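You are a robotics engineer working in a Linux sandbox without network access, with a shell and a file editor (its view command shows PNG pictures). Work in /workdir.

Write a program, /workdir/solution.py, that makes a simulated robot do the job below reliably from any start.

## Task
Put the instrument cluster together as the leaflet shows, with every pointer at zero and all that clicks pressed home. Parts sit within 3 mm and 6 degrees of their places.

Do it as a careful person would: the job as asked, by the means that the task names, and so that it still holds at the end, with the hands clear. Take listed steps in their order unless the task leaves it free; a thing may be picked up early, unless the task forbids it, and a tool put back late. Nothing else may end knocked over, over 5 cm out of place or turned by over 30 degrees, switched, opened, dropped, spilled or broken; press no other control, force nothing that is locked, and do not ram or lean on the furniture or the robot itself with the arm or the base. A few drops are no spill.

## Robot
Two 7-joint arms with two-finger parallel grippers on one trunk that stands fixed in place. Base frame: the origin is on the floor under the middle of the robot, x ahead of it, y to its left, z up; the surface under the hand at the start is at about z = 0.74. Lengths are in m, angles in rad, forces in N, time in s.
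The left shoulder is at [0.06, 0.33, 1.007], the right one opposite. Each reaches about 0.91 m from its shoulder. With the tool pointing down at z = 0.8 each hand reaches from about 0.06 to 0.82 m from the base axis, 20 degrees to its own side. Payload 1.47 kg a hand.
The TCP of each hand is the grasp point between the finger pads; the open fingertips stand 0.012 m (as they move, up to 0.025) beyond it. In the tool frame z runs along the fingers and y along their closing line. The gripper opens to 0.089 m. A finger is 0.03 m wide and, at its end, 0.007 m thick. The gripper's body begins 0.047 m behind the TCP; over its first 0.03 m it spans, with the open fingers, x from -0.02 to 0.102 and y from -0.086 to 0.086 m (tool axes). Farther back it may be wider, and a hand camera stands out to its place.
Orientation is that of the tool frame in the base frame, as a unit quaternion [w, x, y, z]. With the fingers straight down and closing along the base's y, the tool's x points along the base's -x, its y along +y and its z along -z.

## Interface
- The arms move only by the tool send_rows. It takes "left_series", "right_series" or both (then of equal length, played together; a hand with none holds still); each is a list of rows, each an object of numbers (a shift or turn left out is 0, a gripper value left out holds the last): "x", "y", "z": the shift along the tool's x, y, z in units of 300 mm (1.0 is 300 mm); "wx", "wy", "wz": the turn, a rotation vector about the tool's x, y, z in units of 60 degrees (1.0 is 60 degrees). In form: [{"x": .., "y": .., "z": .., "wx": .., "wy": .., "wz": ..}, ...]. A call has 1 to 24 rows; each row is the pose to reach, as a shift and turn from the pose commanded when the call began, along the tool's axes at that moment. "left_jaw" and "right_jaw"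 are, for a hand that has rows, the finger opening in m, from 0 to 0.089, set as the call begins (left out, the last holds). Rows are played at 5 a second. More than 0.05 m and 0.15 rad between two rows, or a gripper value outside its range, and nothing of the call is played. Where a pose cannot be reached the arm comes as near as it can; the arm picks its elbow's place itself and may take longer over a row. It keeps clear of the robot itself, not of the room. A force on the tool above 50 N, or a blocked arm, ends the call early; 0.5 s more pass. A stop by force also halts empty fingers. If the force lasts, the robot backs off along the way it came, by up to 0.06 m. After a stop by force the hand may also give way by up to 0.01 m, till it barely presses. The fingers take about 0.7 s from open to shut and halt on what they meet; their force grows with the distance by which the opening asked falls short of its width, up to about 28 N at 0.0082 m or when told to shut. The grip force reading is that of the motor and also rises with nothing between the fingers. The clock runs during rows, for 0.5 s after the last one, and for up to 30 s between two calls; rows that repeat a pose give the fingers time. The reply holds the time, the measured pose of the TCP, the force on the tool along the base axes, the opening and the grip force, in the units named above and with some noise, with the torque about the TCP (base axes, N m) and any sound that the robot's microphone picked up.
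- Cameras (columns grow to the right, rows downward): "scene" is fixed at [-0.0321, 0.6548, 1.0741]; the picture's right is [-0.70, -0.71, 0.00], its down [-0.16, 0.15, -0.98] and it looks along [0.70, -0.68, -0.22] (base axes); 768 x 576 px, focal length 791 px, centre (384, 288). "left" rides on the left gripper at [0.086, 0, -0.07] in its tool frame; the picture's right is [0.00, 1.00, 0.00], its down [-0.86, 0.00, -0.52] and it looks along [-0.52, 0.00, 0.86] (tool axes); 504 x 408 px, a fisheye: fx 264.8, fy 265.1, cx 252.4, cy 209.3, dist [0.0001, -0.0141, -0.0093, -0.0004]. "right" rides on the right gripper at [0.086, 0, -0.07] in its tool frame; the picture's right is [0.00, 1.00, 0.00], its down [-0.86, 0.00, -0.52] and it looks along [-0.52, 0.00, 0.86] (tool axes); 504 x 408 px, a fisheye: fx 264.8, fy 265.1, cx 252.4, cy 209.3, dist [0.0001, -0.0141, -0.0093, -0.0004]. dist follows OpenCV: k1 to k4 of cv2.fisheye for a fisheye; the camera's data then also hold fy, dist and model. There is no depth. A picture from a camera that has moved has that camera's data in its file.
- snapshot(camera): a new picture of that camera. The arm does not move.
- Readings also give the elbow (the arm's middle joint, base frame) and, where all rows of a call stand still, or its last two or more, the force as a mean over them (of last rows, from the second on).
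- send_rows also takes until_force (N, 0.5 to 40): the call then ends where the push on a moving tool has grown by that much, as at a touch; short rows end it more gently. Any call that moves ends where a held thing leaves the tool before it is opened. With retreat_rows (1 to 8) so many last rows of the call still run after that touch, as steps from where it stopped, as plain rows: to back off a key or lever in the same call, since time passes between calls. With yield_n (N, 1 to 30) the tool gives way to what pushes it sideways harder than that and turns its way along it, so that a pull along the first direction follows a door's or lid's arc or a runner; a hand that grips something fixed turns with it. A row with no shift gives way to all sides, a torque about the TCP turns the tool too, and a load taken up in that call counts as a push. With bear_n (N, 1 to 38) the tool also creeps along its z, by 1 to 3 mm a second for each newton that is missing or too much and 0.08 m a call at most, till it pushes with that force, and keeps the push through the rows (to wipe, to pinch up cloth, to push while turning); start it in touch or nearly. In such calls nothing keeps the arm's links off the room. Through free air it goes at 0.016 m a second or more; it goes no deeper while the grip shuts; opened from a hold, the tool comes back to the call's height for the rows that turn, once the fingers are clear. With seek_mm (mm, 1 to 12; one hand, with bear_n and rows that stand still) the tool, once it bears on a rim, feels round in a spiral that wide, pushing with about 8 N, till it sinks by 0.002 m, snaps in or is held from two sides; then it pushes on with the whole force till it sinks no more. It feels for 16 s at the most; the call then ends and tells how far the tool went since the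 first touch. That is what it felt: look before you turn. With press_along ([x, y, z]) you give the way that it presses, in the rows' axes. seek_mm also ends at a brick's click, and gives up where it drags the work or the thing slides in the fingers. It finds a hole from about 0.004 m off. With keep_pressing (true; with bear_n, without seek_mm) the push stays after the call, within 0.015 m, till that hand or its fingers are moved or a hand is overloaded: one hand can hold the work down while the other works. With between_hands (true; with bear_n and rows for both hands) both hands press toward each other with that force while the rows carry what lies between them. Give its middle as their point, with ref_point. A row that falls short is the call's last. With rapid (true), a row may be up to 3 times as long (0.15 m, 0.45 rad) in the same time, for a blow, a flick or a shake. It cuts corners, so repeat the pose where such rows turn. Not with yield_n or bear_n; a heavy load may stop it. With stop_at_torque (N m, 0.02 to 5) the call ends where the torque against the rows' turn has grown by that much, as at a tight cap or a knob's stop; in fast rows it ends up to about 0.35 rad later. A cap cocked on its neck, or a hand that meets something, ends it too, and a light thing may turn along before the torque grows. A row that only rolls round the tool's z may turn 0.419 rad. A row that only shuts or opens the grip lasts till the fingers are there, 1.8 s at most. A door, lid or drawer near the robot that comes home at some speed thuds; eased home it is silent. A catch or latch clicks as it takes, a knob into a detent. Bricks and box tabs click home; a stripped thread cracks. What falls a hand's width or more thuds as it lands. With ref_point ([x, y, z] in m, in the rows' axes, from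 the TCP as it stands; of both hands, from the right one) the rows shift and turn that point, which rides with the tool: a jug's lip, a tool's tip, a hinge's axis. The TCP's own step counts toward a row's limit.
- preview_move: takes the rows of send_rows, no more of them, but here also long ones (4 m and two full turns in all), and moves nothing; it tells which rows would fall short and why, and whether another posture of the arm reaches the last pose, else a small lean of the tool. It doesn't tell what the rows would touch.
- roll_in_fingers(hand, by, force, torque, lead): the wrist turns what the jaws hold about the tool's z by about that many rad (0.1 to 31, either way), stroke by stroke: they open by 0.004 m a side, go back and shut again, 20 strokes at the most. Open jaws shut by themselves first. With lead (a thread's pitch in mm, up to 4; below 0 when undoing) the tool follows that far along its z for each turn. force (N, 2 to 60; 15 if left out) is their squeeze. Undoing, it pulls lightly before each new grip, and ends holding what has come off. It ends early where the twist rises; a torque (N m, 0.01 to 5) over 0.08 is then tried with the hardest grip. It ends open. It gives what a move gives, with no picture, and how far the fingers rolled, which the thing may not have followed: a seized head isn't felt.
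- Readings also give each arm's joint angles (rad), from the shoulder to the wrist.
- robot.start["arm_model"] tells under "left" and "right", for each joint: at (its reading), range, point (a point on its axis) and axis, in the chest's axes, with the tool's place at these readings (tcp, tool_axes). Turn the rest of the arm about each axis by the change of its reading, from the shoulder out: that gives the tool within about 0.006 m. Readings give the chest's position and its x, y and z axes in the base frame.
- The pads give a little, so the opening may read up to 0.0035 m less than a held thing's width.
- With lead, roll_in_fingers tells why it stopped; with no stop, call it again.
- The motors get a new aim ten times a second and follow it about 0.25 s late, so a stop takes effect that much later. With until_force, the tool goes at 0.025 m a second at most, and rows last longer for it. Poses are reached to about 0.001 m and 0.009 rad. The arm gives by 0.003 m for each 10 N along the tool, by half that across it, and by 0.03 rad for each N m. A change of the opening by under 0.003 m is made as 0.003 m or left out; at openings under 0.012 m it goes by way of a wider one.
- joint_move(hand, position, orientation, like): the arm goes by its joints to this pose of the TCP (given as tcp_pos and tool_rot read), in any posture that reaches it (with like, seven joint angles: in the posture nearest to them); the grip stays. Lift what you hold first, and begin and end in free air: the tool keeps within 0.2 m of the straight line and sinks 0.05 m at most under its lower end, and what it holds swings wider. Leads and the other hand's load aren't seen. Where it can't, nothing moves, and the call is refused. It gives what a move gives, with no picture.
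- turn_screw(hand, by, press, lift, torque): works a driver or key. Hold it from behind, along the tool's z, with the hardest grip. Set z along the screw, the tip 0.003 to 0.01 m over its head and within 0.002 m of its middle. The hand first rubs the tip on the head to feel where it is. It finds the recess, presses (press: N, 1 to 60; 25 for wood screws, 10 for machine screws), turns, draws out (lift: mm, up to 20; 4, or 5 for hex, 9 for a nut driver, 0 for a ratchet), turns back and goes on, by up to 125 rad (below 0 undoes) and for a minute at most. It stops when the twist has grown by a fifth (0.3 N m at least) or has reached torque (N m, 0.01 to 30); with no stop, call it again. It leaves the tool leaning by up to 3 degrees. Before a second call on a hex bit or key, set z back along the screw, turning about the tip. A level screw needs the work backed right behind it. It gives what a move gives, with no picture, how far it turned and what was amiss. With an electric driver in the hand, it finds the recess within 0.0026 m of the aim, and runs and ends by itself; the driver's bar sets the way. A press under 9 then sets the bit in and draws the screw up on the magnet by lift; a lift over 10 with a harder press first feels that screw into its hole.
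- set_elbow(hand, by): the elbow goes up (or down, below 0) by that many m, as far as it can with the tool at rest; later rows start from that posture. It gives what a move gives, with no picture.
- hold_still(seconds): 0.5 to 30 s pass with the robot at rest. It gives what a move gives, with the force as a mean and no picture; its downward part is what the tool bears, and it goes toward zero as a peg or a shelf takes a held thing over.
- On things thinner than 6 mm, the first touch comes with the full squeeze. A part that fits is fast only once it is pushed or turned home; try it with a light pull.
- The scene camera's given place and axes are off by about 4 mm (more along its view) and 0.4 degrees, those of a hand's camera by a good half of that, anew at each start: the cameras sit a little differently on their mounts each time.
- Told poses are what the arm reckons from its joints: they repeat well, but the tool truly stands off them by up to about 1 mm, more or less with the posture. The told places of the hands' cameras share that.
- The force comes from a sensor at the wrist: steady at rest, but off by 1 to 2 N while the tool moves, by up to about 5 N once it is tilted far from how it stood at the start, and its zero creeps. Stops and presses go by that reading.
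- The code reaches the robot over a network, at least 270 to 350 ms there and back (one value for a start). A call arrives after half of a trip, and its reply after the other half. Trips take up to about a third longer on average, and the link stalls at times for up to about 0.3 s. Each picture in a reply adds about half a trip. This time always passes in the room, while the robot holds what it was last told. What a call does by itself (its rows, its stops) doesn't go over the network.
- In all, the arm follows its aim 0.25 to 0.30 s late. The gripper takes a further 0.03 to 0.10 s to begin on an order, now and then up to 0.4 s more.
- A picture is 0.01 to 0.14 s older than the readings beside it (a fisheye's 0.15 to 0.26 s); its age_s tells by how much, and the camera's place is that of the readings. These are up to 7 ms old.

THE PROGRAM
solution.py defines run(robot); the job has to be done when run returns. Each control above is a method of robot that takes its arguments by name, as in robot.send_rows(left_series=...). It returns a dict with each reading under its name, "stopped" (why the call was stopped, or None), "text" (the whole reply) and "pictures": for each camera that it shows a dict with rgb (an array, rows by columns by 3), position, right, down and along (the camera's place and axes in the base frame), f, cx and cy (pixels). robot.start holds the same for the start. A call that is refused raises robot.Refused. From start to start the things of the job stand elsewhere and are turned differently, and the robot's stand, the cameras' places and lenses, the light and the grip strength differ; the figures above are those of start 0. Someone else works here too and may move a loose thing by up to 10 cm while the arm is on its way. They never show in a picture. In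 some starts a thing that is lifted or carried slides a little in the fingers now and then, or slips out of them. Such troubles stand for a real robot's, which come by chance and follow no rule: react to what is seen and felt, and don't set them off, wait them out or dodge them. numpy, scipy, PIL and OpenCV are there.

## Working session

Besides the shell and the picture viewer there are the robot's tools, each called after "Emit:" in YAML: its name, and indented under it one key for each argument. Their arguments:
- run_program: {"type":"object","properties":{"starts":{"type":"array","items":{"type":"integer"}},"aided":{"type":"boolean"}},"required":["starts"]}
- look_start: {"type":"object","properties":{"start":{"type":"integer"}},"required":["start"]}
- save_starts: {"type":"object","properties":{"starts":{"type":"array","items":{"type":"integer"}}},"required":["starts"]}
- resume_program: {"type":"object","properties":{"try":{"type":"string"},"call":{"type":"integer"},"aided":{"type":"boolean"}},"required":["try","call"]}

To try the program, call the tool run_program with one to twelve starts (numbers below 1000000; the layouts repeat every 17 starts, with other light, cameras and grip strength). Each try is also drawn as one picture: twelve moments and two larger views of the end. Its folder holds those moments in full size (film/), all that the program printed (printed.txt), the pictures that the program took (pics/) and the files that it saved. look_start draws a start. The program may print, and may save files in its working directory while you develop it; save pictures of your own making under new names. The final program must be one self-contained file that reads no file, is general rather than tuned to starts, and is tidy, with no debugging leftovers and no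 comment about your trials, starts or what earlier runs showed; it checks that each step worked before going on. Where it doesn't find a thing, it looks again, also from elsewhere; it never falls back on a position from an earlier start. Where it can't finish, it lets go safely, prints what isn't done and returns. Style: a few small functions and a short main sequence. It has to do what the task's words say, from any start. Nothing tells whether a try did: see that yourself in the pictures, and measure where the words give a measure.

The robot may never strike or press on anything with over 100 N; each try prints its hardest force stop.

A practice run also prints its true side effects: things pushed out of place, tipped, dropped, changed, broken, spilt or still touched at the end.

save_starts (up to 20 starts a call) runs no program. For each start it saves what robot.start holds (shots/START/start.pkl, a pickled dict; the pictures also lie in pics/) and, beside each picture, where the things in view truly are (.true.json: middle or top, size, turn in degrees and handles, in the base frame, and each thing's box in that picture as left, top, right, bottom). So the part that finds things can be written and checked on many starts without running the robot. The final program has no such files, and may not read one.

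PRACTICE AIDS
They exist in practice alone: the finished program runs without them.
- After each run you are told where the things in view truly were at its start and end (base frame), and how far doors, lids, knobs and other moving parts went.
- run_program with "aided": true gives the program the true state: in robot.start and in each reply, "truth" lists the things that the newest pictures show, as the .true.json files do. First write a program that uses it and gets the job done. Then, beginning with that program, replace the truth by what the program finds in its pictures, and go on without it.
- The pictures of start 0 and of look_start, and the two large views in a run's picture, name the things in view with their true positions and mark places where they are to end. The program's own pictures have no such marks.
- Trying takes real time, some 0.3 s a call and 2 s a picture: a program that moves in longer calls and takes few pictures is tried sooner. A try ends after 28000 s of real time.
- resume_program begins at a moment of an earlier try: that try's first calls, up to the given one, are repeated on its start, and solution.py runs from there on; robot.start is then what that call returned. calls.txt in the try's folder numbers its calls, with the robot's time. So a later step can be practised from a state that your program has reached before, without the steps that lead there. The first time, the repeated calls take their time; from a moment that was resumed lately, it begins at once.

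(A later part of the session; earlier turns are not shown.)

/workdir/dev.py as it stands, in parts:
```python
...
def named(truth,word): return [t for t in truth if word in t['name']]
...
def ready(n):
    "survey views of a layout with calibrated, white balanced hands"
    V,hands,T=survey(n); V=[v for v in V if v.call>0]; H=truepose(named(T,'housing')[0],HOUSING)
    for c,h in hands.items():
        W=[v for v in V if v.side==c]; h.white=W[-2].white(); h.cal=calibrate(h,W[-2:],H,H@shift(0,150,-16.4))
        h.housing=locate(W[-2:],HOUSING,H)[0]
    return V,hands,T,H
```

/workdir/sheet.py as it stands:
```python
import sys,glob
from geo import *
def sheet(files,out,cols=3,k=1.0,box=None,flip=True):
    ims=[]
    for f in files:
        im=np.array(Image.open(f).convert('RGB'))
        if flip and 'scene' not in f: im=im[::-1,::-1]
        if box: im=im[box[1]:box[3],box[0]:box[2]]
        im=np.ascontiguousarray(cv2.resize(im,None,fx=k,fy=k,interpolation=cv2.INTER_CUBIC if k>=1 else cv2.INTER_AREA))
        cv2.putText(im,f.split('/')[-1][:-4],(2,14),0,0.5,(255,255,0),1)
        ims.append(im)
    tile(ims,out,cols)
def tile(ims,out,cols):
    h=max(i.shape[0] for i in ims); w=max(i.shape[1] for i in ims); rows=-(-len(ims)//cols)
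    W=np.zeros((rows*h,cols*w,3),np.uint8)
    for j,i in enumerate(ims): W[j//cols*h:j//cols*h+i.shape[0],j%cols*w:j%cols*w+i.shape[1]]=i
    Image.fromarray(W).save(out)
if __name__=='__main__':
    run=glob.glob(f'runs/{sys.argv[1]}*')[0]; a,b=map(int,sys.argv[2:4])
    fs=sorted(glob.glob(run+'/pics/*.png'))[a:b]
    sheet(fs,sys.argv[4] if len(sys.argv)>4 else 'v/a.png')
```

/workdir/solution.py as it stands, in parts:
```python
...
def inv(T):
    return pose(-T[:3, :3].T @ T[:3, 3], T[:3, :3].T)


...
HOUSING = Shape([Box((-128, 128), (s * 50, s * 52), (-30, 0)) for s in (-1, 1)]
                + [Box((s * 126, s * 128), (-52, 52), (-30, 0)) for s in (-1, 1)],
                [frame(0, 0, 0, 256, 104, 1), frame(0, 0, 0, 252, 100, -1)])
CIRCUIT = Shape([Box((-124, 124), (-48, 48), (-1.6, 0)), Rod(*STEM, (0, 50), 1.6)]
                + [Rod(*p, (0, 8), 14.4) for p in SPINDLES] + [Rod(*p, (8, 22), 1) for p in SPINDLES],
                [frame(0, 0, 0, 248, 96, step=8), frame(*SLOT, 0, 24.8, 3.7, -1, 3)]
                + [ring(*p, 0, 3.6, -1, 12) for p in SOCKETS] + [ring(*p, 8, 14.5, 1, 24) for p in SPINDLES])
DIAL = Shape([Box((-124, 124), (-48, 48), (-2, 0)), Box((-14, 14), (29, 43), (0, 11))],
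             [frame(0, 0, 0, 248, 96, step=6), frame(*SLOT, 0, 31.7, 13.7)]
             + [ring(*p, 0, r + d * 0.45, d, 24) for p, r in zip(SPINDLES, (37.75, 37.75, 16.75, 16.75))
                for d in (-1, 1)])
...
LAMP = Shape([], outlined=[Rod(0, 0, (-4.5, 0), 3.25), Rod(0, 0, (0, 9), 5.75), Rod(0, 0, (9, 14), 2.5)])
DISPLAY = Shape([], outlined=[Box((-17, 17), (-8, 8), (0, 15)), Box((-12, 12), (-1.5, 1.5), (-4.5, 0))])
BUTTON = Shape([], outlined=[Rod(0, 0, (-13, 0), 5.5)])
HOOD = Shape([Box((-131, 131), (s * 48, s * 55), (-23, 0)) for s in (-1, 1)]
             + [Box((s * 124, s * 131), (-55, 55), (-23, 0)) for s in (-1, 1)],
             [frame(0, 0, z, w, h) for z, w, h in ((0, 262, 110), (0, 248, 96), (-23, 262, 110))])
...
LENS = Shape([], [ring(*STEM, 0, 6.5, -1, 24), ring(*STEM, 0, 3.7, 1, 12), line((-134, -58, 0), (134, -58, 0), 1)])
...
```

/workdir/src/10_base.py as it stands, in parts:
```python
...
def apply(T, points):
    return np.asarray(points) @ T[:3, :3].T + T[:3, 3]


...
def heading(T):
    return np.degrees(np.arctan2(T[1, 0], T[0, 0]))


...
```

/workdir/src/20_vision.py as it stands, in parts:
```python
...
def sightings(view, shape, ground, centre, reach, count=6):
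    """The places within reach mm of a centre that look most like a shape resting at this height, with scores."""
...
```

```bash
cd /workdir && cat > t9.py <<'EOF'
from dev import *
import time
kinds={'lamp':(LAMP,'left'),'display':(DISPLAY,'left'),'button':(BUTTON,'left'),'long':(LONG,'left'),'short':(SHORT,'left'),'dial pl':(DIAL,'left'),'hood':(HOOD,'right'),'lens':(LENS,'right'),'housing':(HOUSING,'left'),'circuit':(CIRCUIT,'left'),'leaflet':(FOOT,'left')}
want=sys.argv[1].split(',')
for n in range(17):
    V,hands,T,H=ready(n)
    for word in want:
        shape,side=kinds[word]; t0=time.time(); S=[]
        ground={'circuit':.760,'lens':.757,'long':.754,'short':.754,'leaflet':.74}.get(word,.748)
        for v in [v for v in V if v.side==side and v.call<=(18 if side=='left' else 5)]:
            c=v.camera; S+=[(s,P,v.call) for s,P in sightings(v,shape,ground,c[:3,3]+c[:3,2]*.2*[1,1,0],260 if shape.radius<.05 else 400)]
        S.sort(key=lambda a:-a[0]); K=[]
        for s,P,c in S:
            m=apply(P,shape.middle)
            if all(np.linalg.norm(m-apply(Q,shape.middle))>max(.018,shape.radius*.7) for _,Q,_ in K): K.append((s,P,c))
        tr=named(T,word); out=[]; false=[]
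        for s,P,c in K[:len(tr)+3]:
            m=apply(P,shape.middle); d=[np.linalg.norm((m-t['centre'])[:2])*1e3 for t in tr]
            if d and min(d)<14:
                t=tr[int(np.argmin(d))]; out.append('%.2f/%.0fmm/%+.0f'%(s,min(d),(heading(P)-t['yaw']+180)%360-180))
            else: false.append('%.2f@%s'%(s,(apply(inv(H),m)[:2]*1e3).round().astype(int))+('%.0f'%heading(P) if word=='leaflet' else ''))
        print(n,word,' '.join(out),'| MISSED' if len(out)<len(tr) else '|',' '.join(false[:2]),'%.1fs'%(time.time()-t0))
EOF
(python3 t9.py lamp,button > /tmp/a.txt; python3 t9.py dial\ pl,leaflet >> /tmp/a.txt) & (python3 t9.py display,hood,lens > /tmp/b.txt); wait; sort -s -k2,2 /tmp/a.txt /tmp/b.txt
```

```text
0 button 0.79/1mm/+122 | 0.32@[-210   -8] 0.32@[-110   34] 3.1s
1 button 0.75/4mm/-120 | 0.37@[-209  -10] 0.33@[-110   33] 3.0s
2 button 0.71/3mm/-66 | 0.33@[-208   -7] 0.30@[-109   34] 3.1s
3 button 0.71/2mm/+93 | 0.46@[-145  216] 0.31@[-209   -7] 3.0s
4 button 0.72/4mm/+7 | 0.38@[-210   -8] 0.32@[-109   33] 2.9s
5 button 0.73/3mm/-159 | 0.34@[-209   -8] 0.29@[-317   -8] 3.1s
6 button 0.76/2mm/-104 | 0.30@[-209   -8] 0.30@[-318   -7] 2.9s
7 button 0.73/4mm/-171 | 0.31@[-109   32] 0.30@[-210  -10] 3.3s
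8 button 0.73/3mm/+31 | 0.40@[-210   -8] 0.33@[-110   34] 2.8s
9 button 0.79/1mm/+91 | 0.33@[-209   -7] 0.32@[-108   33] 2.5s
10 button 0.72/5mm/-125 | 0.34@[-277  -96] 0.34@[-109   33] 2.4s
11 button 0.69/5mm/-169 | 0.33@[-221  221] 0.33@[-213   -7] 2.5s
12 button 0.72/1mm/-52 | 0.35@[-314  228] 0.35@[-209   -7] 2.9s
13 button 0.77/1mm/+170 | 0.33@[-211   -7] 0.33@[-112   34] 2.9s
14 button 0.78/1mm/-6 | 0.32@[-112   34] 0.32@[-211   -8] 2.6s
15 button 0.72/1mm/-8 | 0.31@[-212  -10] 0.28@[-112   32] 2.3s
16 button 0.73/3mm/+35 | 0.34@[-211   -6] 0.29@[-111   34] 2.2s
0 dial pl 0.71/2mm/+2 | 0.27@[-417  148] 0.26@[ -30 -165] 1.6s
1 dial pl 0.67/5mm/-1 | 0.30@[ 57 297] 0.29@[ -26 -171] 1.5s
2 dial pl 0.73/3mm/+1 | 0.45@[-241 -171] 0.39@[ -53 -174] 1.7s
3 dial pl 0.70/3mm/+2 | 0.35@[ -97 -173] 0.29@[ 75 308] 2.0s
4 dial pl 0.72/1mm/+2 | 0.37@[ -22 -170] 0.36@[112 326] 2.1s
5 dial pl 0.65/0mm/+2 | 0.32@[ -49 -170] 0.31@[ 66 308] 2.0s
6 dial pl 0.70/11mm/-2 | 0.51@[-403 -218] 0.47@[ -75 -204] 2.2s
7 dial pl 0.66/2mm/+0 | 0.33@[ 44 305] 0.28@[ -96 -146] 2.1s
8 dial pl 0.65/1mm/-1 | 0.38@[-123 -181] 0.25@[ 21 319] 2.3s
9 dial pl 0.67/1mm/+2 | 0.44@[ 31 315] 0.29@[ -56 -171] 1.8s
10 dial pl 0.78/2mm/+1 | 0.38@[115 306] 0.35@[ -53 -165] 2.0s
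11 dial pl 0.52/9mm/+179 | 0.33@[ -76 -150] 0.27@[ 23 322] 1.7s
12 dial pl 0.64/2mm/-178 | 0.35@[ -70 -218] 0.28@[ 163 -238] 1.7s
13 dial pl 0.77/2mm/+0 | 0.33@[ -24 -178] 0.30@[ 43 315] 1.7s
14 dial pl 0.74/2mm/+2 | 0.34@[ -25 -178] 0.31@[ 66 315] 1.8s
15 dial pl 0.73/3mm/+0 | 0.39@[110 320] 0.33@[ -66 -154] 2.0s
16 dial pl 0.75/3mm/-2 | 0.45@[-239 -177] 0.42@[ -52 -176] 1.8s
0 display 0.47/7mm/+177 | 0.50@[-49 282] 0.43@[-399  114] 5.1s
1 display 0.73/1mm/+0 | 0.51@[-113  297] 0.49@[-145  303] 4.7s
2 display 0.69/4mm/-9 | 0.49@[ -91 -136] 0.49@[-111  280] 5.5s
3 display 0.78/5mm/+1 | 0.60@[-199 -212] 0.60@[-275 -212] 5.2s
4 display 0.60/13mm/+0 | 0.49@[-155  327] 0.48@[-92 311] 5.3s
5 display 0.67/3mm/-5 | 0.46@[-285 -141] 0.45@[200 270] 4.0s
6 display 0.72/4mm/-1 | 0.48@[138 267] 0.46@[120 264] 4.7s
7 display 0.65/4mm/-8 | 0.52@[-160  294] 0.51@[-57 272] 4.3s
8 display 0.59/1mm/+5 | 0.51@[177 275] 0.50@[-103  316] 4.5s
9 display 0.72/5mm/+7 | 0.46@[-132  285] 0.44@[ -61 -206] 5.5s
10 display  | MISSED 0.54@[131 263] 0.47@[-387   69] 4.1s
11 display 0.47/4mm/-6 | 0.50@[-100  308] 0.50@[ -13 -222] 4.3s
12 display 0.78/7mm/+1 | 0.62@[-429  115] 0.48@[-283 -139] 5.0s
13 display 0.62/1mm/+2 | 0.47@[-79 321] 0.46@[-141   59] 4.5s
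14 display 0.70/2mm/+4 | 0.48@[-130  325] 0.48@[138 272] 4.3s
15 display 0.60/1mm/+5 | 0.46@[-134   60] 0.45@[-92 289] 5.1s
16 display 0.75/2mm/+3 | 0.52@[-391   53] 0.50@[146 267] 5.1s
0 hood 0.58/4mm/-180 | 0.21@[469 -33] 0.18@[178   1] 0.6s
1 hood 0.55/4mm/+1 | 0.19@[465 -19] 0.19@[185  13] 0.8s
2 hood 0.50/3mm/-180 | 0.19@[485  19] 0.18@[ 104 -385] 0.8s
3 hood 0.48/3mm/-178 | 0.20@[484   5] 0.19@[204 -19] 0.8s
4 hood 0.52/2mm/-179 | 0.20@[207 -36] 0.19@[487  14] 0.6s
5 hood 0.52/1mm/-1 | 0.18@[477 -31] 0.17@[197 -45] 0.6s
6 hood 0.34/2mm/-179 | 0.19@[  52 -232] 0.16@[269  38] 0.8s
7 hood 0.59/2mm/+0 | 0.20@[295 -24] 0.18@[579 -35] 0.6s
8 hood 0.51/4mm/+179 | 0.18@[347  39] 0.17@[ 312 -211] 0.6s
9 hood 0.52/3mm/+1 | 0.19@[219 -47] 0.18@[499  -1] 0.7s
10 hood 0.48/2mm/+1 | 0.19@[488  14] 0.16@[ 464 -243] 0.6s
11 hood 0.53/4mm/+2 | 0.21@[408 -88] 0.19@[167  13] 0.6s
12 hood 0.54/1mm/-180 | 0.19@[520 -26] 0.18@[ 152 -285] 0.7s
13 hood 0.54/1mm/-2 | 0.24@[273  15] 0.19@[ 102 -332] 0.6s
14 hood 0.56/2mm/-1 | 0.21@[ 384 -299] 0.18@[230 -20] 0.7s
15 hood 0.54/2mm/+1 | 0.20@[508 -13] 0.16@[225  -4] 0.8s
16 hood 0.59/0mm/+0 | 0.28@[ 314 -186] 0.18@[ 104 -284] 0.6s
0 lamp 0.55/0mm/+8 0.52/4mm/-1 0.49/8mm/-90 0.47/8mm/+175 | 0.38@[-247  179] 0.36@[-307  160] 5.7s
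1 lamp 0.63/2mm/-11 0.62/2mm/+177 0.57/2mm/-179 0.55/1mm/-4 | 0.41@[-306  203] 0.39@[-276  196] 5.2s
2 lamp 0.62/1mm/-173 0.60/1mm/+6 0.55/8mm/+4 0.52/3mm/-9 | 0.37@[-353  166] 0.36@[-351  211] 5.4s
3 lamp 0.60/1mm/-62 0.60/1mm/-80 0.58/1mm/-72 0.42/6mm/-94 | 0.39@[-304  163] 0.38@[-259  168] 5.5s
4 lamp 0.64/1mm/-122 0.61/1mm/-127 0.59/1mm/-112 0.42/8mm/-94 | 0.40@[-304  148] 0.39@[-252  131] 4.7s
5 lamp 0.58/3mm/-110 0.44/7mm/-99 0.41/2mm/-92 0.37/8mm/-91 | 0.41@[-304  143] 0.38@[-348  179] 4.8s
6 lamp 0.57/3mm/+176 0.57/1mm/-4 0.34/8mm/-90 | MISSED 0.41@[-333  195] 0.38@[-395  253] 5.3s
7 lamp 0.63/1mm/+8 0.63/1mm/-176 0.59/2mm/+177 0.58/4mm/-179 | 0.37@[-358  241] 0.35@[-302  177] 5.4s
8 lamp 0.62/1mm/-51 0.60/2mm/-132 0.56/3mm/-70 0.52/1mm/-91 | 0.39@[-293  164] 0.37@[-326  165] 5.3s
9 lamp 0.57/2mm/-166 0.44/7mm/-82 0.42/9mm/-86 0.42/12mm/-102 | 0.39@[-304  148] 0.38@[-257  167] 5.1s
10 lamp 0.63/2mm/-90 0.43/10mm/-93 0.40/5mm/-88 0.40/10mm/-93 0.38/13mm/-93 | 0.38@[-333  198] 0.38@[-314  187] 4.6s
11 lamp 0.60/2mm/+179 0.59/1mm/+5 0.52/2mm/-176 0.36/1mm/-92 | 0.38@[-348  149] 0.38@[-286  151] 4.2s
12 lamp 0.63/0mm/-165 0.60/1mm/-21 0.58/2mm/-110 0.50/2mm/-156 | 0.40@[-304  157] 0.37@[-312  127] 4.2s
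13 lamp 0.60/2mm/+178 0.57/1mm/+178 0.45/2mm/-2 0.44/5mm/-87 | 0.39@[-351  247] 0.38@[-290  174] 4.8s
14 lamp 0.47/8mm/-98 0.45/2mm/-7 0.44/3mm/-82 | MISSED 0.39@[-235  180] 0.39@[-306  147] 5.2s
15 lamp 0.60/1mm/-174 0.57/2mm/-178 0.55/3mm/-174 0.52/5mm/-80 | 0.38@[-354  252] 0.37@[-336  241] 3.8s
16 lamp 0.63/2mm/+2 0.59/1mm/+176 0.47/5mm/-180 0.44/9mm/-175 | 0.38@[-343  165] 0.38@[-339  118] 4.2s
0 leaflet  | MISSED 0.34@[ 65 282]-76 0.28@[-300 -137]92 3.6s
1 leaflet  | 0.37@[ 26 273]-92 0.28@[-296 -143]88 3.4s
2 leaflet  | 0.32@[ 17 286]-84 0.26@[-302 -136]92 4.5s
3 leaflet  | 0.34@[ 37 287]-92 0.28@[-296 -138]92 4.2s
4 leaflet  | 0.36@[ 31 287]-92 0.27@[-295 -139]92 4.7s
5 leaflet  | 0.39@[ 42 284]-92 0.27@[-294 -139]92 4.7s
6 leaflet  | 0.38@[ 34 274]-92 0.28@[-298 -141]88 4.6s
7 leaflet  | 0.37@[ 27 277]-88 0.26@[-289 -139]92 4.5s
8 leaflet  | 0.39@[ 31 284]-92 0.27@[-277 -139]88 4.5s
9 leaflet  | 0.37@[-98 283]-92 0.26@[-294 -139]92 4.6s
10 leaflet  | 0.37@[-46 275]-92 0.29@[-302 -140]92 3.8s
11 leaflet  | 0.33@[ 19 287]-88 0.29@[-293 -139]88 3.8s
12 leaflet  | 0.30@[ 55 282]-88 0.28@[-299 -137]92 3.7s
13 leaflet  | 0.34@[ 25 283]-96 0.28@[-304 -139]92 4.1s
14 leaflet  | 0.36@[ 27 283]-96 0.29@[-302 -139]92 5.1s
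15 leaflet  | 0.34@[-100  289]-92 0.28@[-307 -144]92 5.0s
16 leaflet  | 0.37@[  1 288]-96 0.28@[-308 -141]92 5.2s
0 lens  | MISSED 0.45@[339 106] 0.36@[203 162] 1.1s
1 lens  | MISSED 0.43@[398 138] 0.35@[524 337] 1.5s
2 lens 0.44/2mm/-0 | 0.44@[118 117] 0.40@[ 44 257] 1.6s
3 lens  | MISSED 0.44@[340 158] 0.38@[228  51] 1.4s
4 lens 0.42/4mm/+1 | 0.36@[ 256 -231] 0.35@[329 -14] 1.3s
5 lens  | MISSED 0.43@[347 122] 0.35@[347  18] 1.0s
6 lens  | MISSED 0.43@[304  90] 0.35@[447  94] 1.5s
7 lens 0.41/1mm/-83 | 0.35@[508 373] 0.32@[ 78 -70] 1.1s
8 lens 0.48/2mm/-1 | 0.38@[519 340] 0.36@[421  72] 1.4s
9 lens  | MISSED 0.44@[401 130] 0.35@[250 120] 1.2s
10 lens  | MISSED 0.39@[327 119] 0.32@[429 -68] 1.2s
11 lens  | MISSED 0.39@[320 173] 0.34@[527 331] 1.4s
12 lens  | MISSED 0.41@[334 102] 0.32@[485 106] 1.4s
13 lens  | MISSED 0.42@[329 174] 0.36@[119 118] 1.2s
14 lens 0.46/1mm/-0 | 0.38@[191 165] 0.36@[191 382] 1.5s
15 lens  | MISSED 0.41@[347 155] 0.35@[ 203 -156] 1.4s
16 lens  | MISSED 0.47@[328 103] 0.38@[-25  43] 1.3s
```

```bash
cd /workdir && ls -la . src old | head -100
```

```text
.:
total 124
drwxr-xr-x 10 agent agent  4096 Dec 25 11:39 .
drwxr-xr-x 22 root  root   4096 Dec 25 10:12 ..
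drwxr-xr-x  2 agent agent  4096 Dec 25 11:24 __pycache__
-rw-r--r--  1 agent agent  3494 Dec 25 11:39 dev.py
-rw-r--r--  1 agent agent  2334 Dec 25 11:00 devlog.py
-rw-r--r--  1 agent agent  2975 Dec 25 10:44 geo.py
-rw-r--r--  1 agent agent   684 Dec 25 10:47 lp.py
-rw-r--r--  1 agent agent  3256 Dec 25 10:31 meas.py
-rwxr-xr-x  1 agent agent   232 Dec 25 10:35 mk.sh
drwxr-xr-x  3 agent agent  4096 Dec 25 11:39 old
drwxr-xr-x  2 agent agent  4096 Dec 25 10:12 pics
-rwxr-xr-x  1 agent agent   284 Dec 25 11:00 pr.sh
drwxr-xr-x 33 agent agent  4096 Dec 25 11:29 runs
-rw-r--r--  1 agent agent  1010 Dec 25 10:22 sheet.py
drwxr-xr-x 19 agent agent  4096 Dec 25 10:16 shots
-rw-r--r--  1 agent agent 24963 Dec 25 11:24 solution.py
drwxr-xr-x  2 agent agent  4096 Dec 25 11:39 src
drwxr-xr-x  3 agent agent  4096 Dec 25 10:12 start0
-rw-r--r--  1 agent agent  2559 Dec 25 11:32 t7.py
-rw-r--r--  1 agent agent   390 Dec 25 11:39 t8.py
-rw-r--r--  1 agent agent  1578 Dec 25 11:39 t9.py
drwxr-xr-x  2 agent agent  4096 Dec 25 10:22 v
-rw-r--r--  1 agent agent  2844 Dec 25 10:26 xlib.py

old:
total 112
drwxr-xr-x  3 agent agent 4096 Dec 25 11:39 .
drwxr-xr-x 10 agent agent 4096 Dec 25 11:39 ..
-rw-r--r--  1 agent agent 1160 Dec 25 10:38 e1.py
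-rw-r--r--  1 agent agent 1463 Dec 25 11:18 e10.py
-rw-r--r--  1 agent agent 1042 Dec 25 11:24 e11.py
-rw-r--r--  1 agent agent 2177 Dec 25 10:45 e2.py
-rw-r--r--  1 agent agent 2852 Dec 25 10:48 e3.py
-rw-r--r--  1 agent agent 1201 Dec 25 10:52 e4.py
-rw-r--r--  1 agent agent 3520 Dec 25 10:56 e5.py
-rw-r--r--  1 agent agent 2121 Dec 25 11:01 e6.py
-rw-r--r--  1 agent agent  707 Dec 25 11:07 e7.py
-rw-r--r--  1 agent agent 2220 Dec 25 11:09 e8.py
-rw-r--r--  1 agent agent 1160 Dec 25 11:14 e9.py
-rw-r--r--  1 agent agent 1332 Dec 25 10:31 m1.py
-rw-r--r--  1 agent agent 1953 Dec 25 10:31 m2.py
-rw-r--r--  1 agent agent 2505 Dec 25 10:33 m3.py
-rw-r--r--  1 agent agent 1783 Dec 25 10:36 m4.py
-rw-r--r--  1 agent agent 1668 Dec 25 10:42 m5.py
drwxr-xr-x  2 agent agent 4096 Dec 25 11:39 src_ctx2
-rw-r--r--  1 agent agent  360 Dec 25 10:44 t1.py
-rw-r--r--  1 agent agent  540 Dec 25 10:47 t2.py
-rw-r--r--  1 agent agent  364 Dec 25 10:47 t3.py
-rw-r--r--  1 agent agent  488 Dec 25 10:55 t4.py
-rw-r--r--  1 agent agent  396 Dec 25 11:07 t5.py
-rw-r--r--  1 agent agent  959 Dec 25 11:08 t6.py
-rw-r--r--  1 agent agent  895 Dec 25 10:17 x1.py
-rw-r--r--  1 agent agent 1271 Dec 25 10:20 x2.py
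-rw-r--r--  1 agent agent 1808 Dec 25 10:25 x3.py

src:
total 48
drwxr-xr-x  2 agent agent  4096 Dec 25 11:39 .
drwxr-xr-x 10 agent agent  4096 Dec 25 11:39 ..
-rw-r--r--  1 agent agent  2447 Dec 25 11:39 10_base.py
-rw-r--r--  1 agent agent  9303 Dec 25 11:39 15_shapes.py
-rw-r--r--  1 agent agent 12818 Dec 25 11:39 20_vision.py
-rw-r--r--  1 agent agent  5812 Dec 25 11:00 30_hand.py
```

```bash
cd /workdir && cat src/10_base.py src/15_shapes.py
```

```text
"""Puts the instrument cluster together in the order of the leaflet.

Poses are 4x4 matrices. Part frames have x to the right and y to the rear of the
finished cluster and z up; their measures are given in mm.
"""
from functools import lru_cache

import cv2
import numpy as np
from scipy.optimize import minimize
from scipy.spatial.transform import Rotation

MM = 1e-3


class Trouble(Exception):
    """A step did not work out."""


# ---------------------------------------------------------------- poses

def pose(position=(0, 0, 0), rotation=np.eye(3)):
    T = np.eye(4)
    T[:3, :3], T[:3, 3] = rotation, position
    return T


def shift(x=0.0, y=0.0, z=0.0):
    """A shift in mm."""
    return pose(np.array([x, y, z]) * MM)


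def spin(vector):
    """A turn by a rotation vector in rad."""
    return pose(rotation=cv2.Rodrigues(np.array(vector, float))[0])


def turn(x=0.0, y=0.0, z=0.0):
    """A turn by a rotation vector in degrees."""
    return spin(np.radians([x, y, z]))


def inv(T):
    return pose(-T[:3, :3].T @ T[:3, 3], T[:3, :3].T)


def apply(T, points):
    return np.asarray(points) @ T[:3, :3].T + T[:3, 3]


def rotvec(T):
    return Rotation.from_matrix(T[:3, :3]).as_rotvec()


def unit(v):
    return v / (np.linalg.norm(v, axis=-1, keepdims=True) + 1e-12)


def grid(xs, ys):
    """Points in the plane z = 0, rows by columns, from coordinates in mm."""
    return np.stack(np.broadcast_arrays(xs[None], ys[:, None], 0.0), -1) * MM


def heading(T):
    return np.degrees(np.arctan2(T[1, 0], T[0, 0]))


def tilt(T):
    return np.degrees(np.arccos(np.clip(T[2, 2], -1, 1)))


def level(T):
    return pose(T[:3, 3]) @ turn(z=heading(T))


def apart(A, B):
    """The distance in mm and the angle in degrees between two poses."""
    return np.linalg.norm(A[:3, 3] - B[:3, 3]) / MM, np.degrees(np.linalg.norm(rotvec(inv(A) @ B)))


def blend(A, B, t):
    T = A @ spin(rotvec(inv(A) @ B) * t)
    T[:3, 3] = A[:3, 3] + t * (B[:3, 3] - A[:3, 3])
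    return T


DOWN = turn(y=180)
CAMERA = shift(86, 0, -70) @ turn(y=-31) @ turn(z=90)


def hand_at(position, yaw=0.0, lean=0.0):
    """A tool pose pointing down; at yaw 0 its camera is on the robot's side, and lean tips it forward."""
    return pose(position) @ turn(z=yaw) @ turn(y=-lean) @ DOWN


def tip_length(width):
    """How far the fingertips stand beyond the TCP (mm) at this opening (mm)."""
    return np.sqrt(55 ** 2 - (width / 2 - 9) ** 2) - 29.0


# ---------------------------------------------------------------- shapes

# A colour is log(red / green), log(blue / green), their tolerance, and the range of log(green), all against white.
BLUE, GREEN = (-0.47, 0.41, 0.09, -2.0, 0.2), (-0.52, -0.32, 0.22, -2.0, 0.2)
MINT, GLASS = (-0.19, -0.07, 0.07, -1.2, 0.5), (-0.29, 0.32, 0.08, -1.5, 0.2)
WHITE, BLACK = (-0.02, 0.02, 0.14, -0.6, 2.0), (-0.03, 0.07, 0.25, -5.0, -0.75)
GREY, OLIVE = (-0.04, 0.06, 0.12, -1.0, 0.2), (-0.07, -0.2, 0.12, -1.2, 0.3)
COBALT, IVORY = (-0.47, 0.60, 0.11, -2.0, 0.2), (0.0, -0.04, 0.24, -0.7, 2.0)
RED, ORANGE = (1.15, 0.0, 0.65, -3.0, 0.2), (0.65, -0.1, 0.62, -1.5, 0.5)


def line(a, b, sign=0, step=4.0):
    """Edge samples: point, tangent and contrast (1: brighter on the tangent's left seen from above)."""
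    a, b = np.array(a, float), np.array(b, float)
    n = max(2, int(np.linalg.norm(b - a) / step))
    t = np.linspace(0, 1, n + 2)[1:-1, None]
    return np.hstack([(a + t * (b - a)) * MM, np.tile([*unit(b - a), sign], (n, 1))])


def frame(x, y, z, w, h, sign=0, step=4.0):
    corners = [(x + i * w / 2, y + j * h / 2, z) for i, j in ((-1, -1), (1, -1), (1, 1), (-1, 1))]
    return np.vstack([line(corners[k - 1], corners[k], sign, step) for k in range(4)])


def ring(x, y, z, r, sign=0, n=16):
    a = np.arange(n) * 2 * np.pi / n
    c, s, one = np.cos(a), np.sin(a), np.ones(n)
    return np.stack([(x + r * c) * MM, (y + r * s) * MM, z * one * MM, -s, c, 0 * one, sign * one], 1)


def slab(origin, rays, low, high, axis):
    along = np.where(np.abs(rays[..., axis]) < 1e-9, 1e-9, rays[..., axis])
    a, b = (low - origin[axis]) / along, (high - origin[axis]) / along
    return np.minimum(a, b), np.maximum(a, b)


class Box:
    def __init__(self, x, y, z, colour=None):
        self.low, self.high = np.sort([x, y, z], 1).T * MM
        self.colour, self.hull = colour, np.array([(a, b, c) for a in x for b in y for c in z]) * MM

    def span(self, origin, rays):
        """Where the rays enter and leave the solid."""
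        enter, leave = zip(*(slab(origin, rays, self.low[k], self.high[k], k) for k in range(3)))
        return np.max(enter, 0), np.min(leave, 0)

    def gap(self, points):
        """The least sideways distance to points that the box comes to or passes when it moves along z."""
        points = points[points[:, 2] < self.high[2] + 0.7 * MM, :2]
        outside = np.maximum(0, np.maximum(self.low[:2] - points, points - self.high[:2]))
        return np.hypot(*outside.T).min(initial=1.0) / MM


class Rod:
    """An upright cylinder."""

    def __init__(self, x, y, z, r, colour=None):
        self.centre, self.z, self.r = np.array([x, y]) * MM, np.array(z) * MM, r * MM
        self.colour, self.hull = colour, np.vstack([ring(x, y, end, r)[:, :3] for end in z])

    def span(self, origin, rays):
        o, d = origin[:2] - self.centre, rays[..., :2]
        a, b = d[..., 0] ** 2 + d[..., 1] ** 2 + 1e-14, d @ o
        square = b * b - a * (o @ o - self.r ** 2)
        root = np.sqrt(np.abs(square)) * np.sign(square)
        enter, leave = slab(origin, rays, *self.z, 2)
        return np.maximum((-b - root) / a, enter), np.minimum((-b + root) / a, leave)


class Shape:
    """Solids, some of them coloured, with the edges that mark them and the ways in which they can lie."""

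    def __init__(self, name, solids, marks=(), rests=(np.eye(4),)):
        self.name, self.solids, self.rests = name, solids, rests
        self.marks = np.vstack(marks) if marks else None
        self.hull = np.vstack([solid.hull for solid in solids])
        self.middle = (self.hull.min(0) + self.hull.max(0)) / 2
        self.radius = np.linalg.norm(self.hull - self.middle, axis=1).max()
        self.colours = list(dict.fromkeys(solid.colour for solid in solids if solid.colour))

    def cast(self, eye, rays):
        """How far the rays go to the shape, and the number of the colour that they meet (-1: none)."""
        depth, paint = np.full(rays.shape[:-1], np.inf), np.full(rays.shape[:-1], -1)
        for solid in self.solids:
            enter, leave = solid.span(eye, rays)
            first = (enter > 0) & (enter < leave) & (enter < depth)
            depth[first], paint[first] = enter[first], self.colours.index(solid.colour) if solid.colour else -1
        return depth, paint

    def hides(self, eye, points, margin=0.6 * MM):
        depth = np.linalg.norm(points - eye, axis=-1)
        rays, hidden = (points - eye) / depth[..., None], np.zeros(depth.shape, bool)
        for solid in self.solids:
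            enter, leave = solid.span(eye, rays)
            hidden |= (enter > 0) & (np.minimum(leave, depth) - enter > margin)
        return hidden

    def gap(self, points):
        return min(solid.gap(points) for solid in self.solids)


def gripper_shape(width, grow=0.0):
    """The gripper in its tool frame, with the edges of the fingers that its camera sees."""
    h, t, g = width / 2, tip_length(width), grow
    solids, marks = [Box((-40, 38), (-54, 54), (-150, -44 + g)), Box((38, 112), (-22, 22), (-110, -50))], []
    for s in (-1, 1):
        solids += [Box((-15.5 - g, 15.5 + g), (s * (h - g), s * (h + 7 + g)), (t - 42, t + g)),
                   Box((-8 - g, 8 + g), (s * h, s * (h + 13 + g)), (t - 42, t - 9 + g)),
                   Box((-16 - g, 16 + g), (s * (h - g - 2), s * (h / 2 + 52 + g)), (-60, t - 42 + g))]
        marks += [line((15.6, s * (h + 7.3), t - 15), (15.6, s * (h + 7.3), t - 4), 0, 1.0),
                  line((-15, s * (h + 0.3), t - 19), (-15, s * (h + 0.3), t - 3), 0, 1.5),
                  line((-14, s * (h + 0.3), t - 0.9), (14, s * (h + 0.3), t - 0.9), 0, 2.0)]
    return Shape('gripper', solids, marks)


def walls(x, y, z, thick, colour=None):
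    return ([Box((-x, x), (s * y, s * (y - thick)), z, colour) for s in (-1, 1)]
            + [Box((s * x, s * (x - thick)), (-y, y), z, colour) for s in (-1, 1)])


def mirrored(*places):
    return [(s * x, y) for x, y in places for s in (-1, 1)]


def pointer_shape(name, radius, length):
    """The origin is on top of the hub, and the needle lies along x."""
    return Shape(name, [Rod(0, 0, (-10, 0), radius, BLACK), Box((radius, length), (-1.1, 1.1), (-6, -4.5), ORANGE)])


SOCKETS, SPINDLES = mirrored((21, 27), (79, -29)), mirrored((48, 6), (105, -2))
SLOT, STEM, LYING = (0, -33), (108, -36), turn(x=90)

HOUSING = Shape('housing', walls(128, 52, (-30, 0), 2, WHITE) + [Box((-126, 126), (-50, 50), (-30, -28), WHITE)],
                [frame(0, 0, 0, 256, 104, 1), frame(0, 0, 0, 252, 100, -1)])
CIRCUIT = Shape('circuit board', [Box((-124, 124), (-48, 48), (-1.6, 0), GREEN), Rod(*STEM, (0, 50), 1.6)]
                + [Rod(*p, (0, 8), 14.4, WHITE) for p in SPINDLES] + [Rod(*p, (8, 24), 1.2) for p in SPINDLES],
                [frame(0, 0, 0, 248, 96, step=8), frame(*SLOT, 0, 24.8, 3.7, -1, 3)]
                + [ring(*p, 0, 3.6, -1, 12) for p in SOCKETS] + [ring(*p, 8, 14.5, 1, 24) for p in SPINDLES])
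DIAL = Shape('dial plate', [Box((-124, 124), (-48, 48), (-2, 0), BLACK), Box((-14, 14), (29, 43), (0, 11), BLACK)]
             + [Box((x * 80, x * 100), (y * 38, y * 46), (-19, -2)) for x in (-1, 1) for y in (-1, 1)],
             [frame(0, 0, 0, 248, 96, step=6), frame(*SLOT, 0, 31.7, 13.7)]
             + [ring(*p, 0, r + d * 0.45, d, 24) for p, r in zip(SPINDLES, (37.75, 37.75, 16.75, 16.75))
                for d in (-1, 1)])
HOOD = Shape('hood', walls(131, 55, (-23, 0), 7, BLACK),
             [frame(0, 0, z, w, h) for z, w, h in ((0, 262, 110), (0, 248, 96), (-23, 262, 110))])
LENS = Shape('lens', [Box((-134, 134), (-58, 58), (-11, 0), GLASS), Rod(*STEM, (0, 0.3), 6.5, BLACK)],
             [ring(*STEM, 0.3, 6.5, -1, 24), ring(*STEM, 0.3, 3.7, 1, 12), line((-134, -58, 0), (134, -58, 0), 1)])
LAMP = Shape('lamp', [Rod(0, 0, (-4.5, 0), 3.25, COBALT), Rod(0, 0, (0, 9), 5.75, COBALT),
                      Rod(0, 0, (9, 14), 2.5, IVORY)], rests=[LYING])
DISPLAY = Shape('display', [Box((-17, 17), (-8, 8), (0, 15), GREY), Box((-16, 16), (-5.5, 7), (15, 15.05), OLIVE),
                            Box((-12, 12), (-1.5, 1.5), (-4.5, 0), BLACK)],
                [frame(0, 0, z, w, h, 0, 1.5) for z, w, h in ((0, 34, 16), (15, 34, 16), (-4.5, 24, 3))]
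                + [line((x, y, 0), (x, y, 15), 0, 1.5) for x in (-17, 17) for y in (-8, 8)], [LYING, np.eye(4)])
BUTTON = Shape('button', [Rod(0, 0, (-13, 0), 5.5, RED)])
LONG, SHORT = pointer_shape('long pointer', 7, 35), pointer_shape('short pointer', 5.5, 16)

# The kit board has the frame of the housing that stands on it; the leaflet's origin is the middle of its foot.
BOARD = Shape('kit board', [Box((-423, 147), (-93, 217), (-38, -30)), Box((-407.8, -196.2), (36, 68), (-30, -24))]
              + [Box((x * 58, x * 66), (104, 196), (-30, -18)) for x in (-1, 1)]
              + [Box((x * 110, x * 137), (y * 35, y * 60), (-30, -16)) for x in (-1, 1) for y in (-1, 1)]
              + [Rod(-200 - 54 * k, 0, (-30, -18), 4) for k in range(4)] + [Rod(-200, -55, (-30, -20), 2)],
              [frame(-138, 62, -30, 570, 310, -1, 6), frame(-302, 52, -24, 211.5, 32, 1)])
FOOT = Shape('leaflet', [Box((-210, 210), (0, 30), (0, 1), WHITE), Box((-210, 210), (-20, 0), (0, 1), MINT)])
LEAFLET = Shape('leaflet', [Box((-240, 240), (0, 10), (0, 330))])
```

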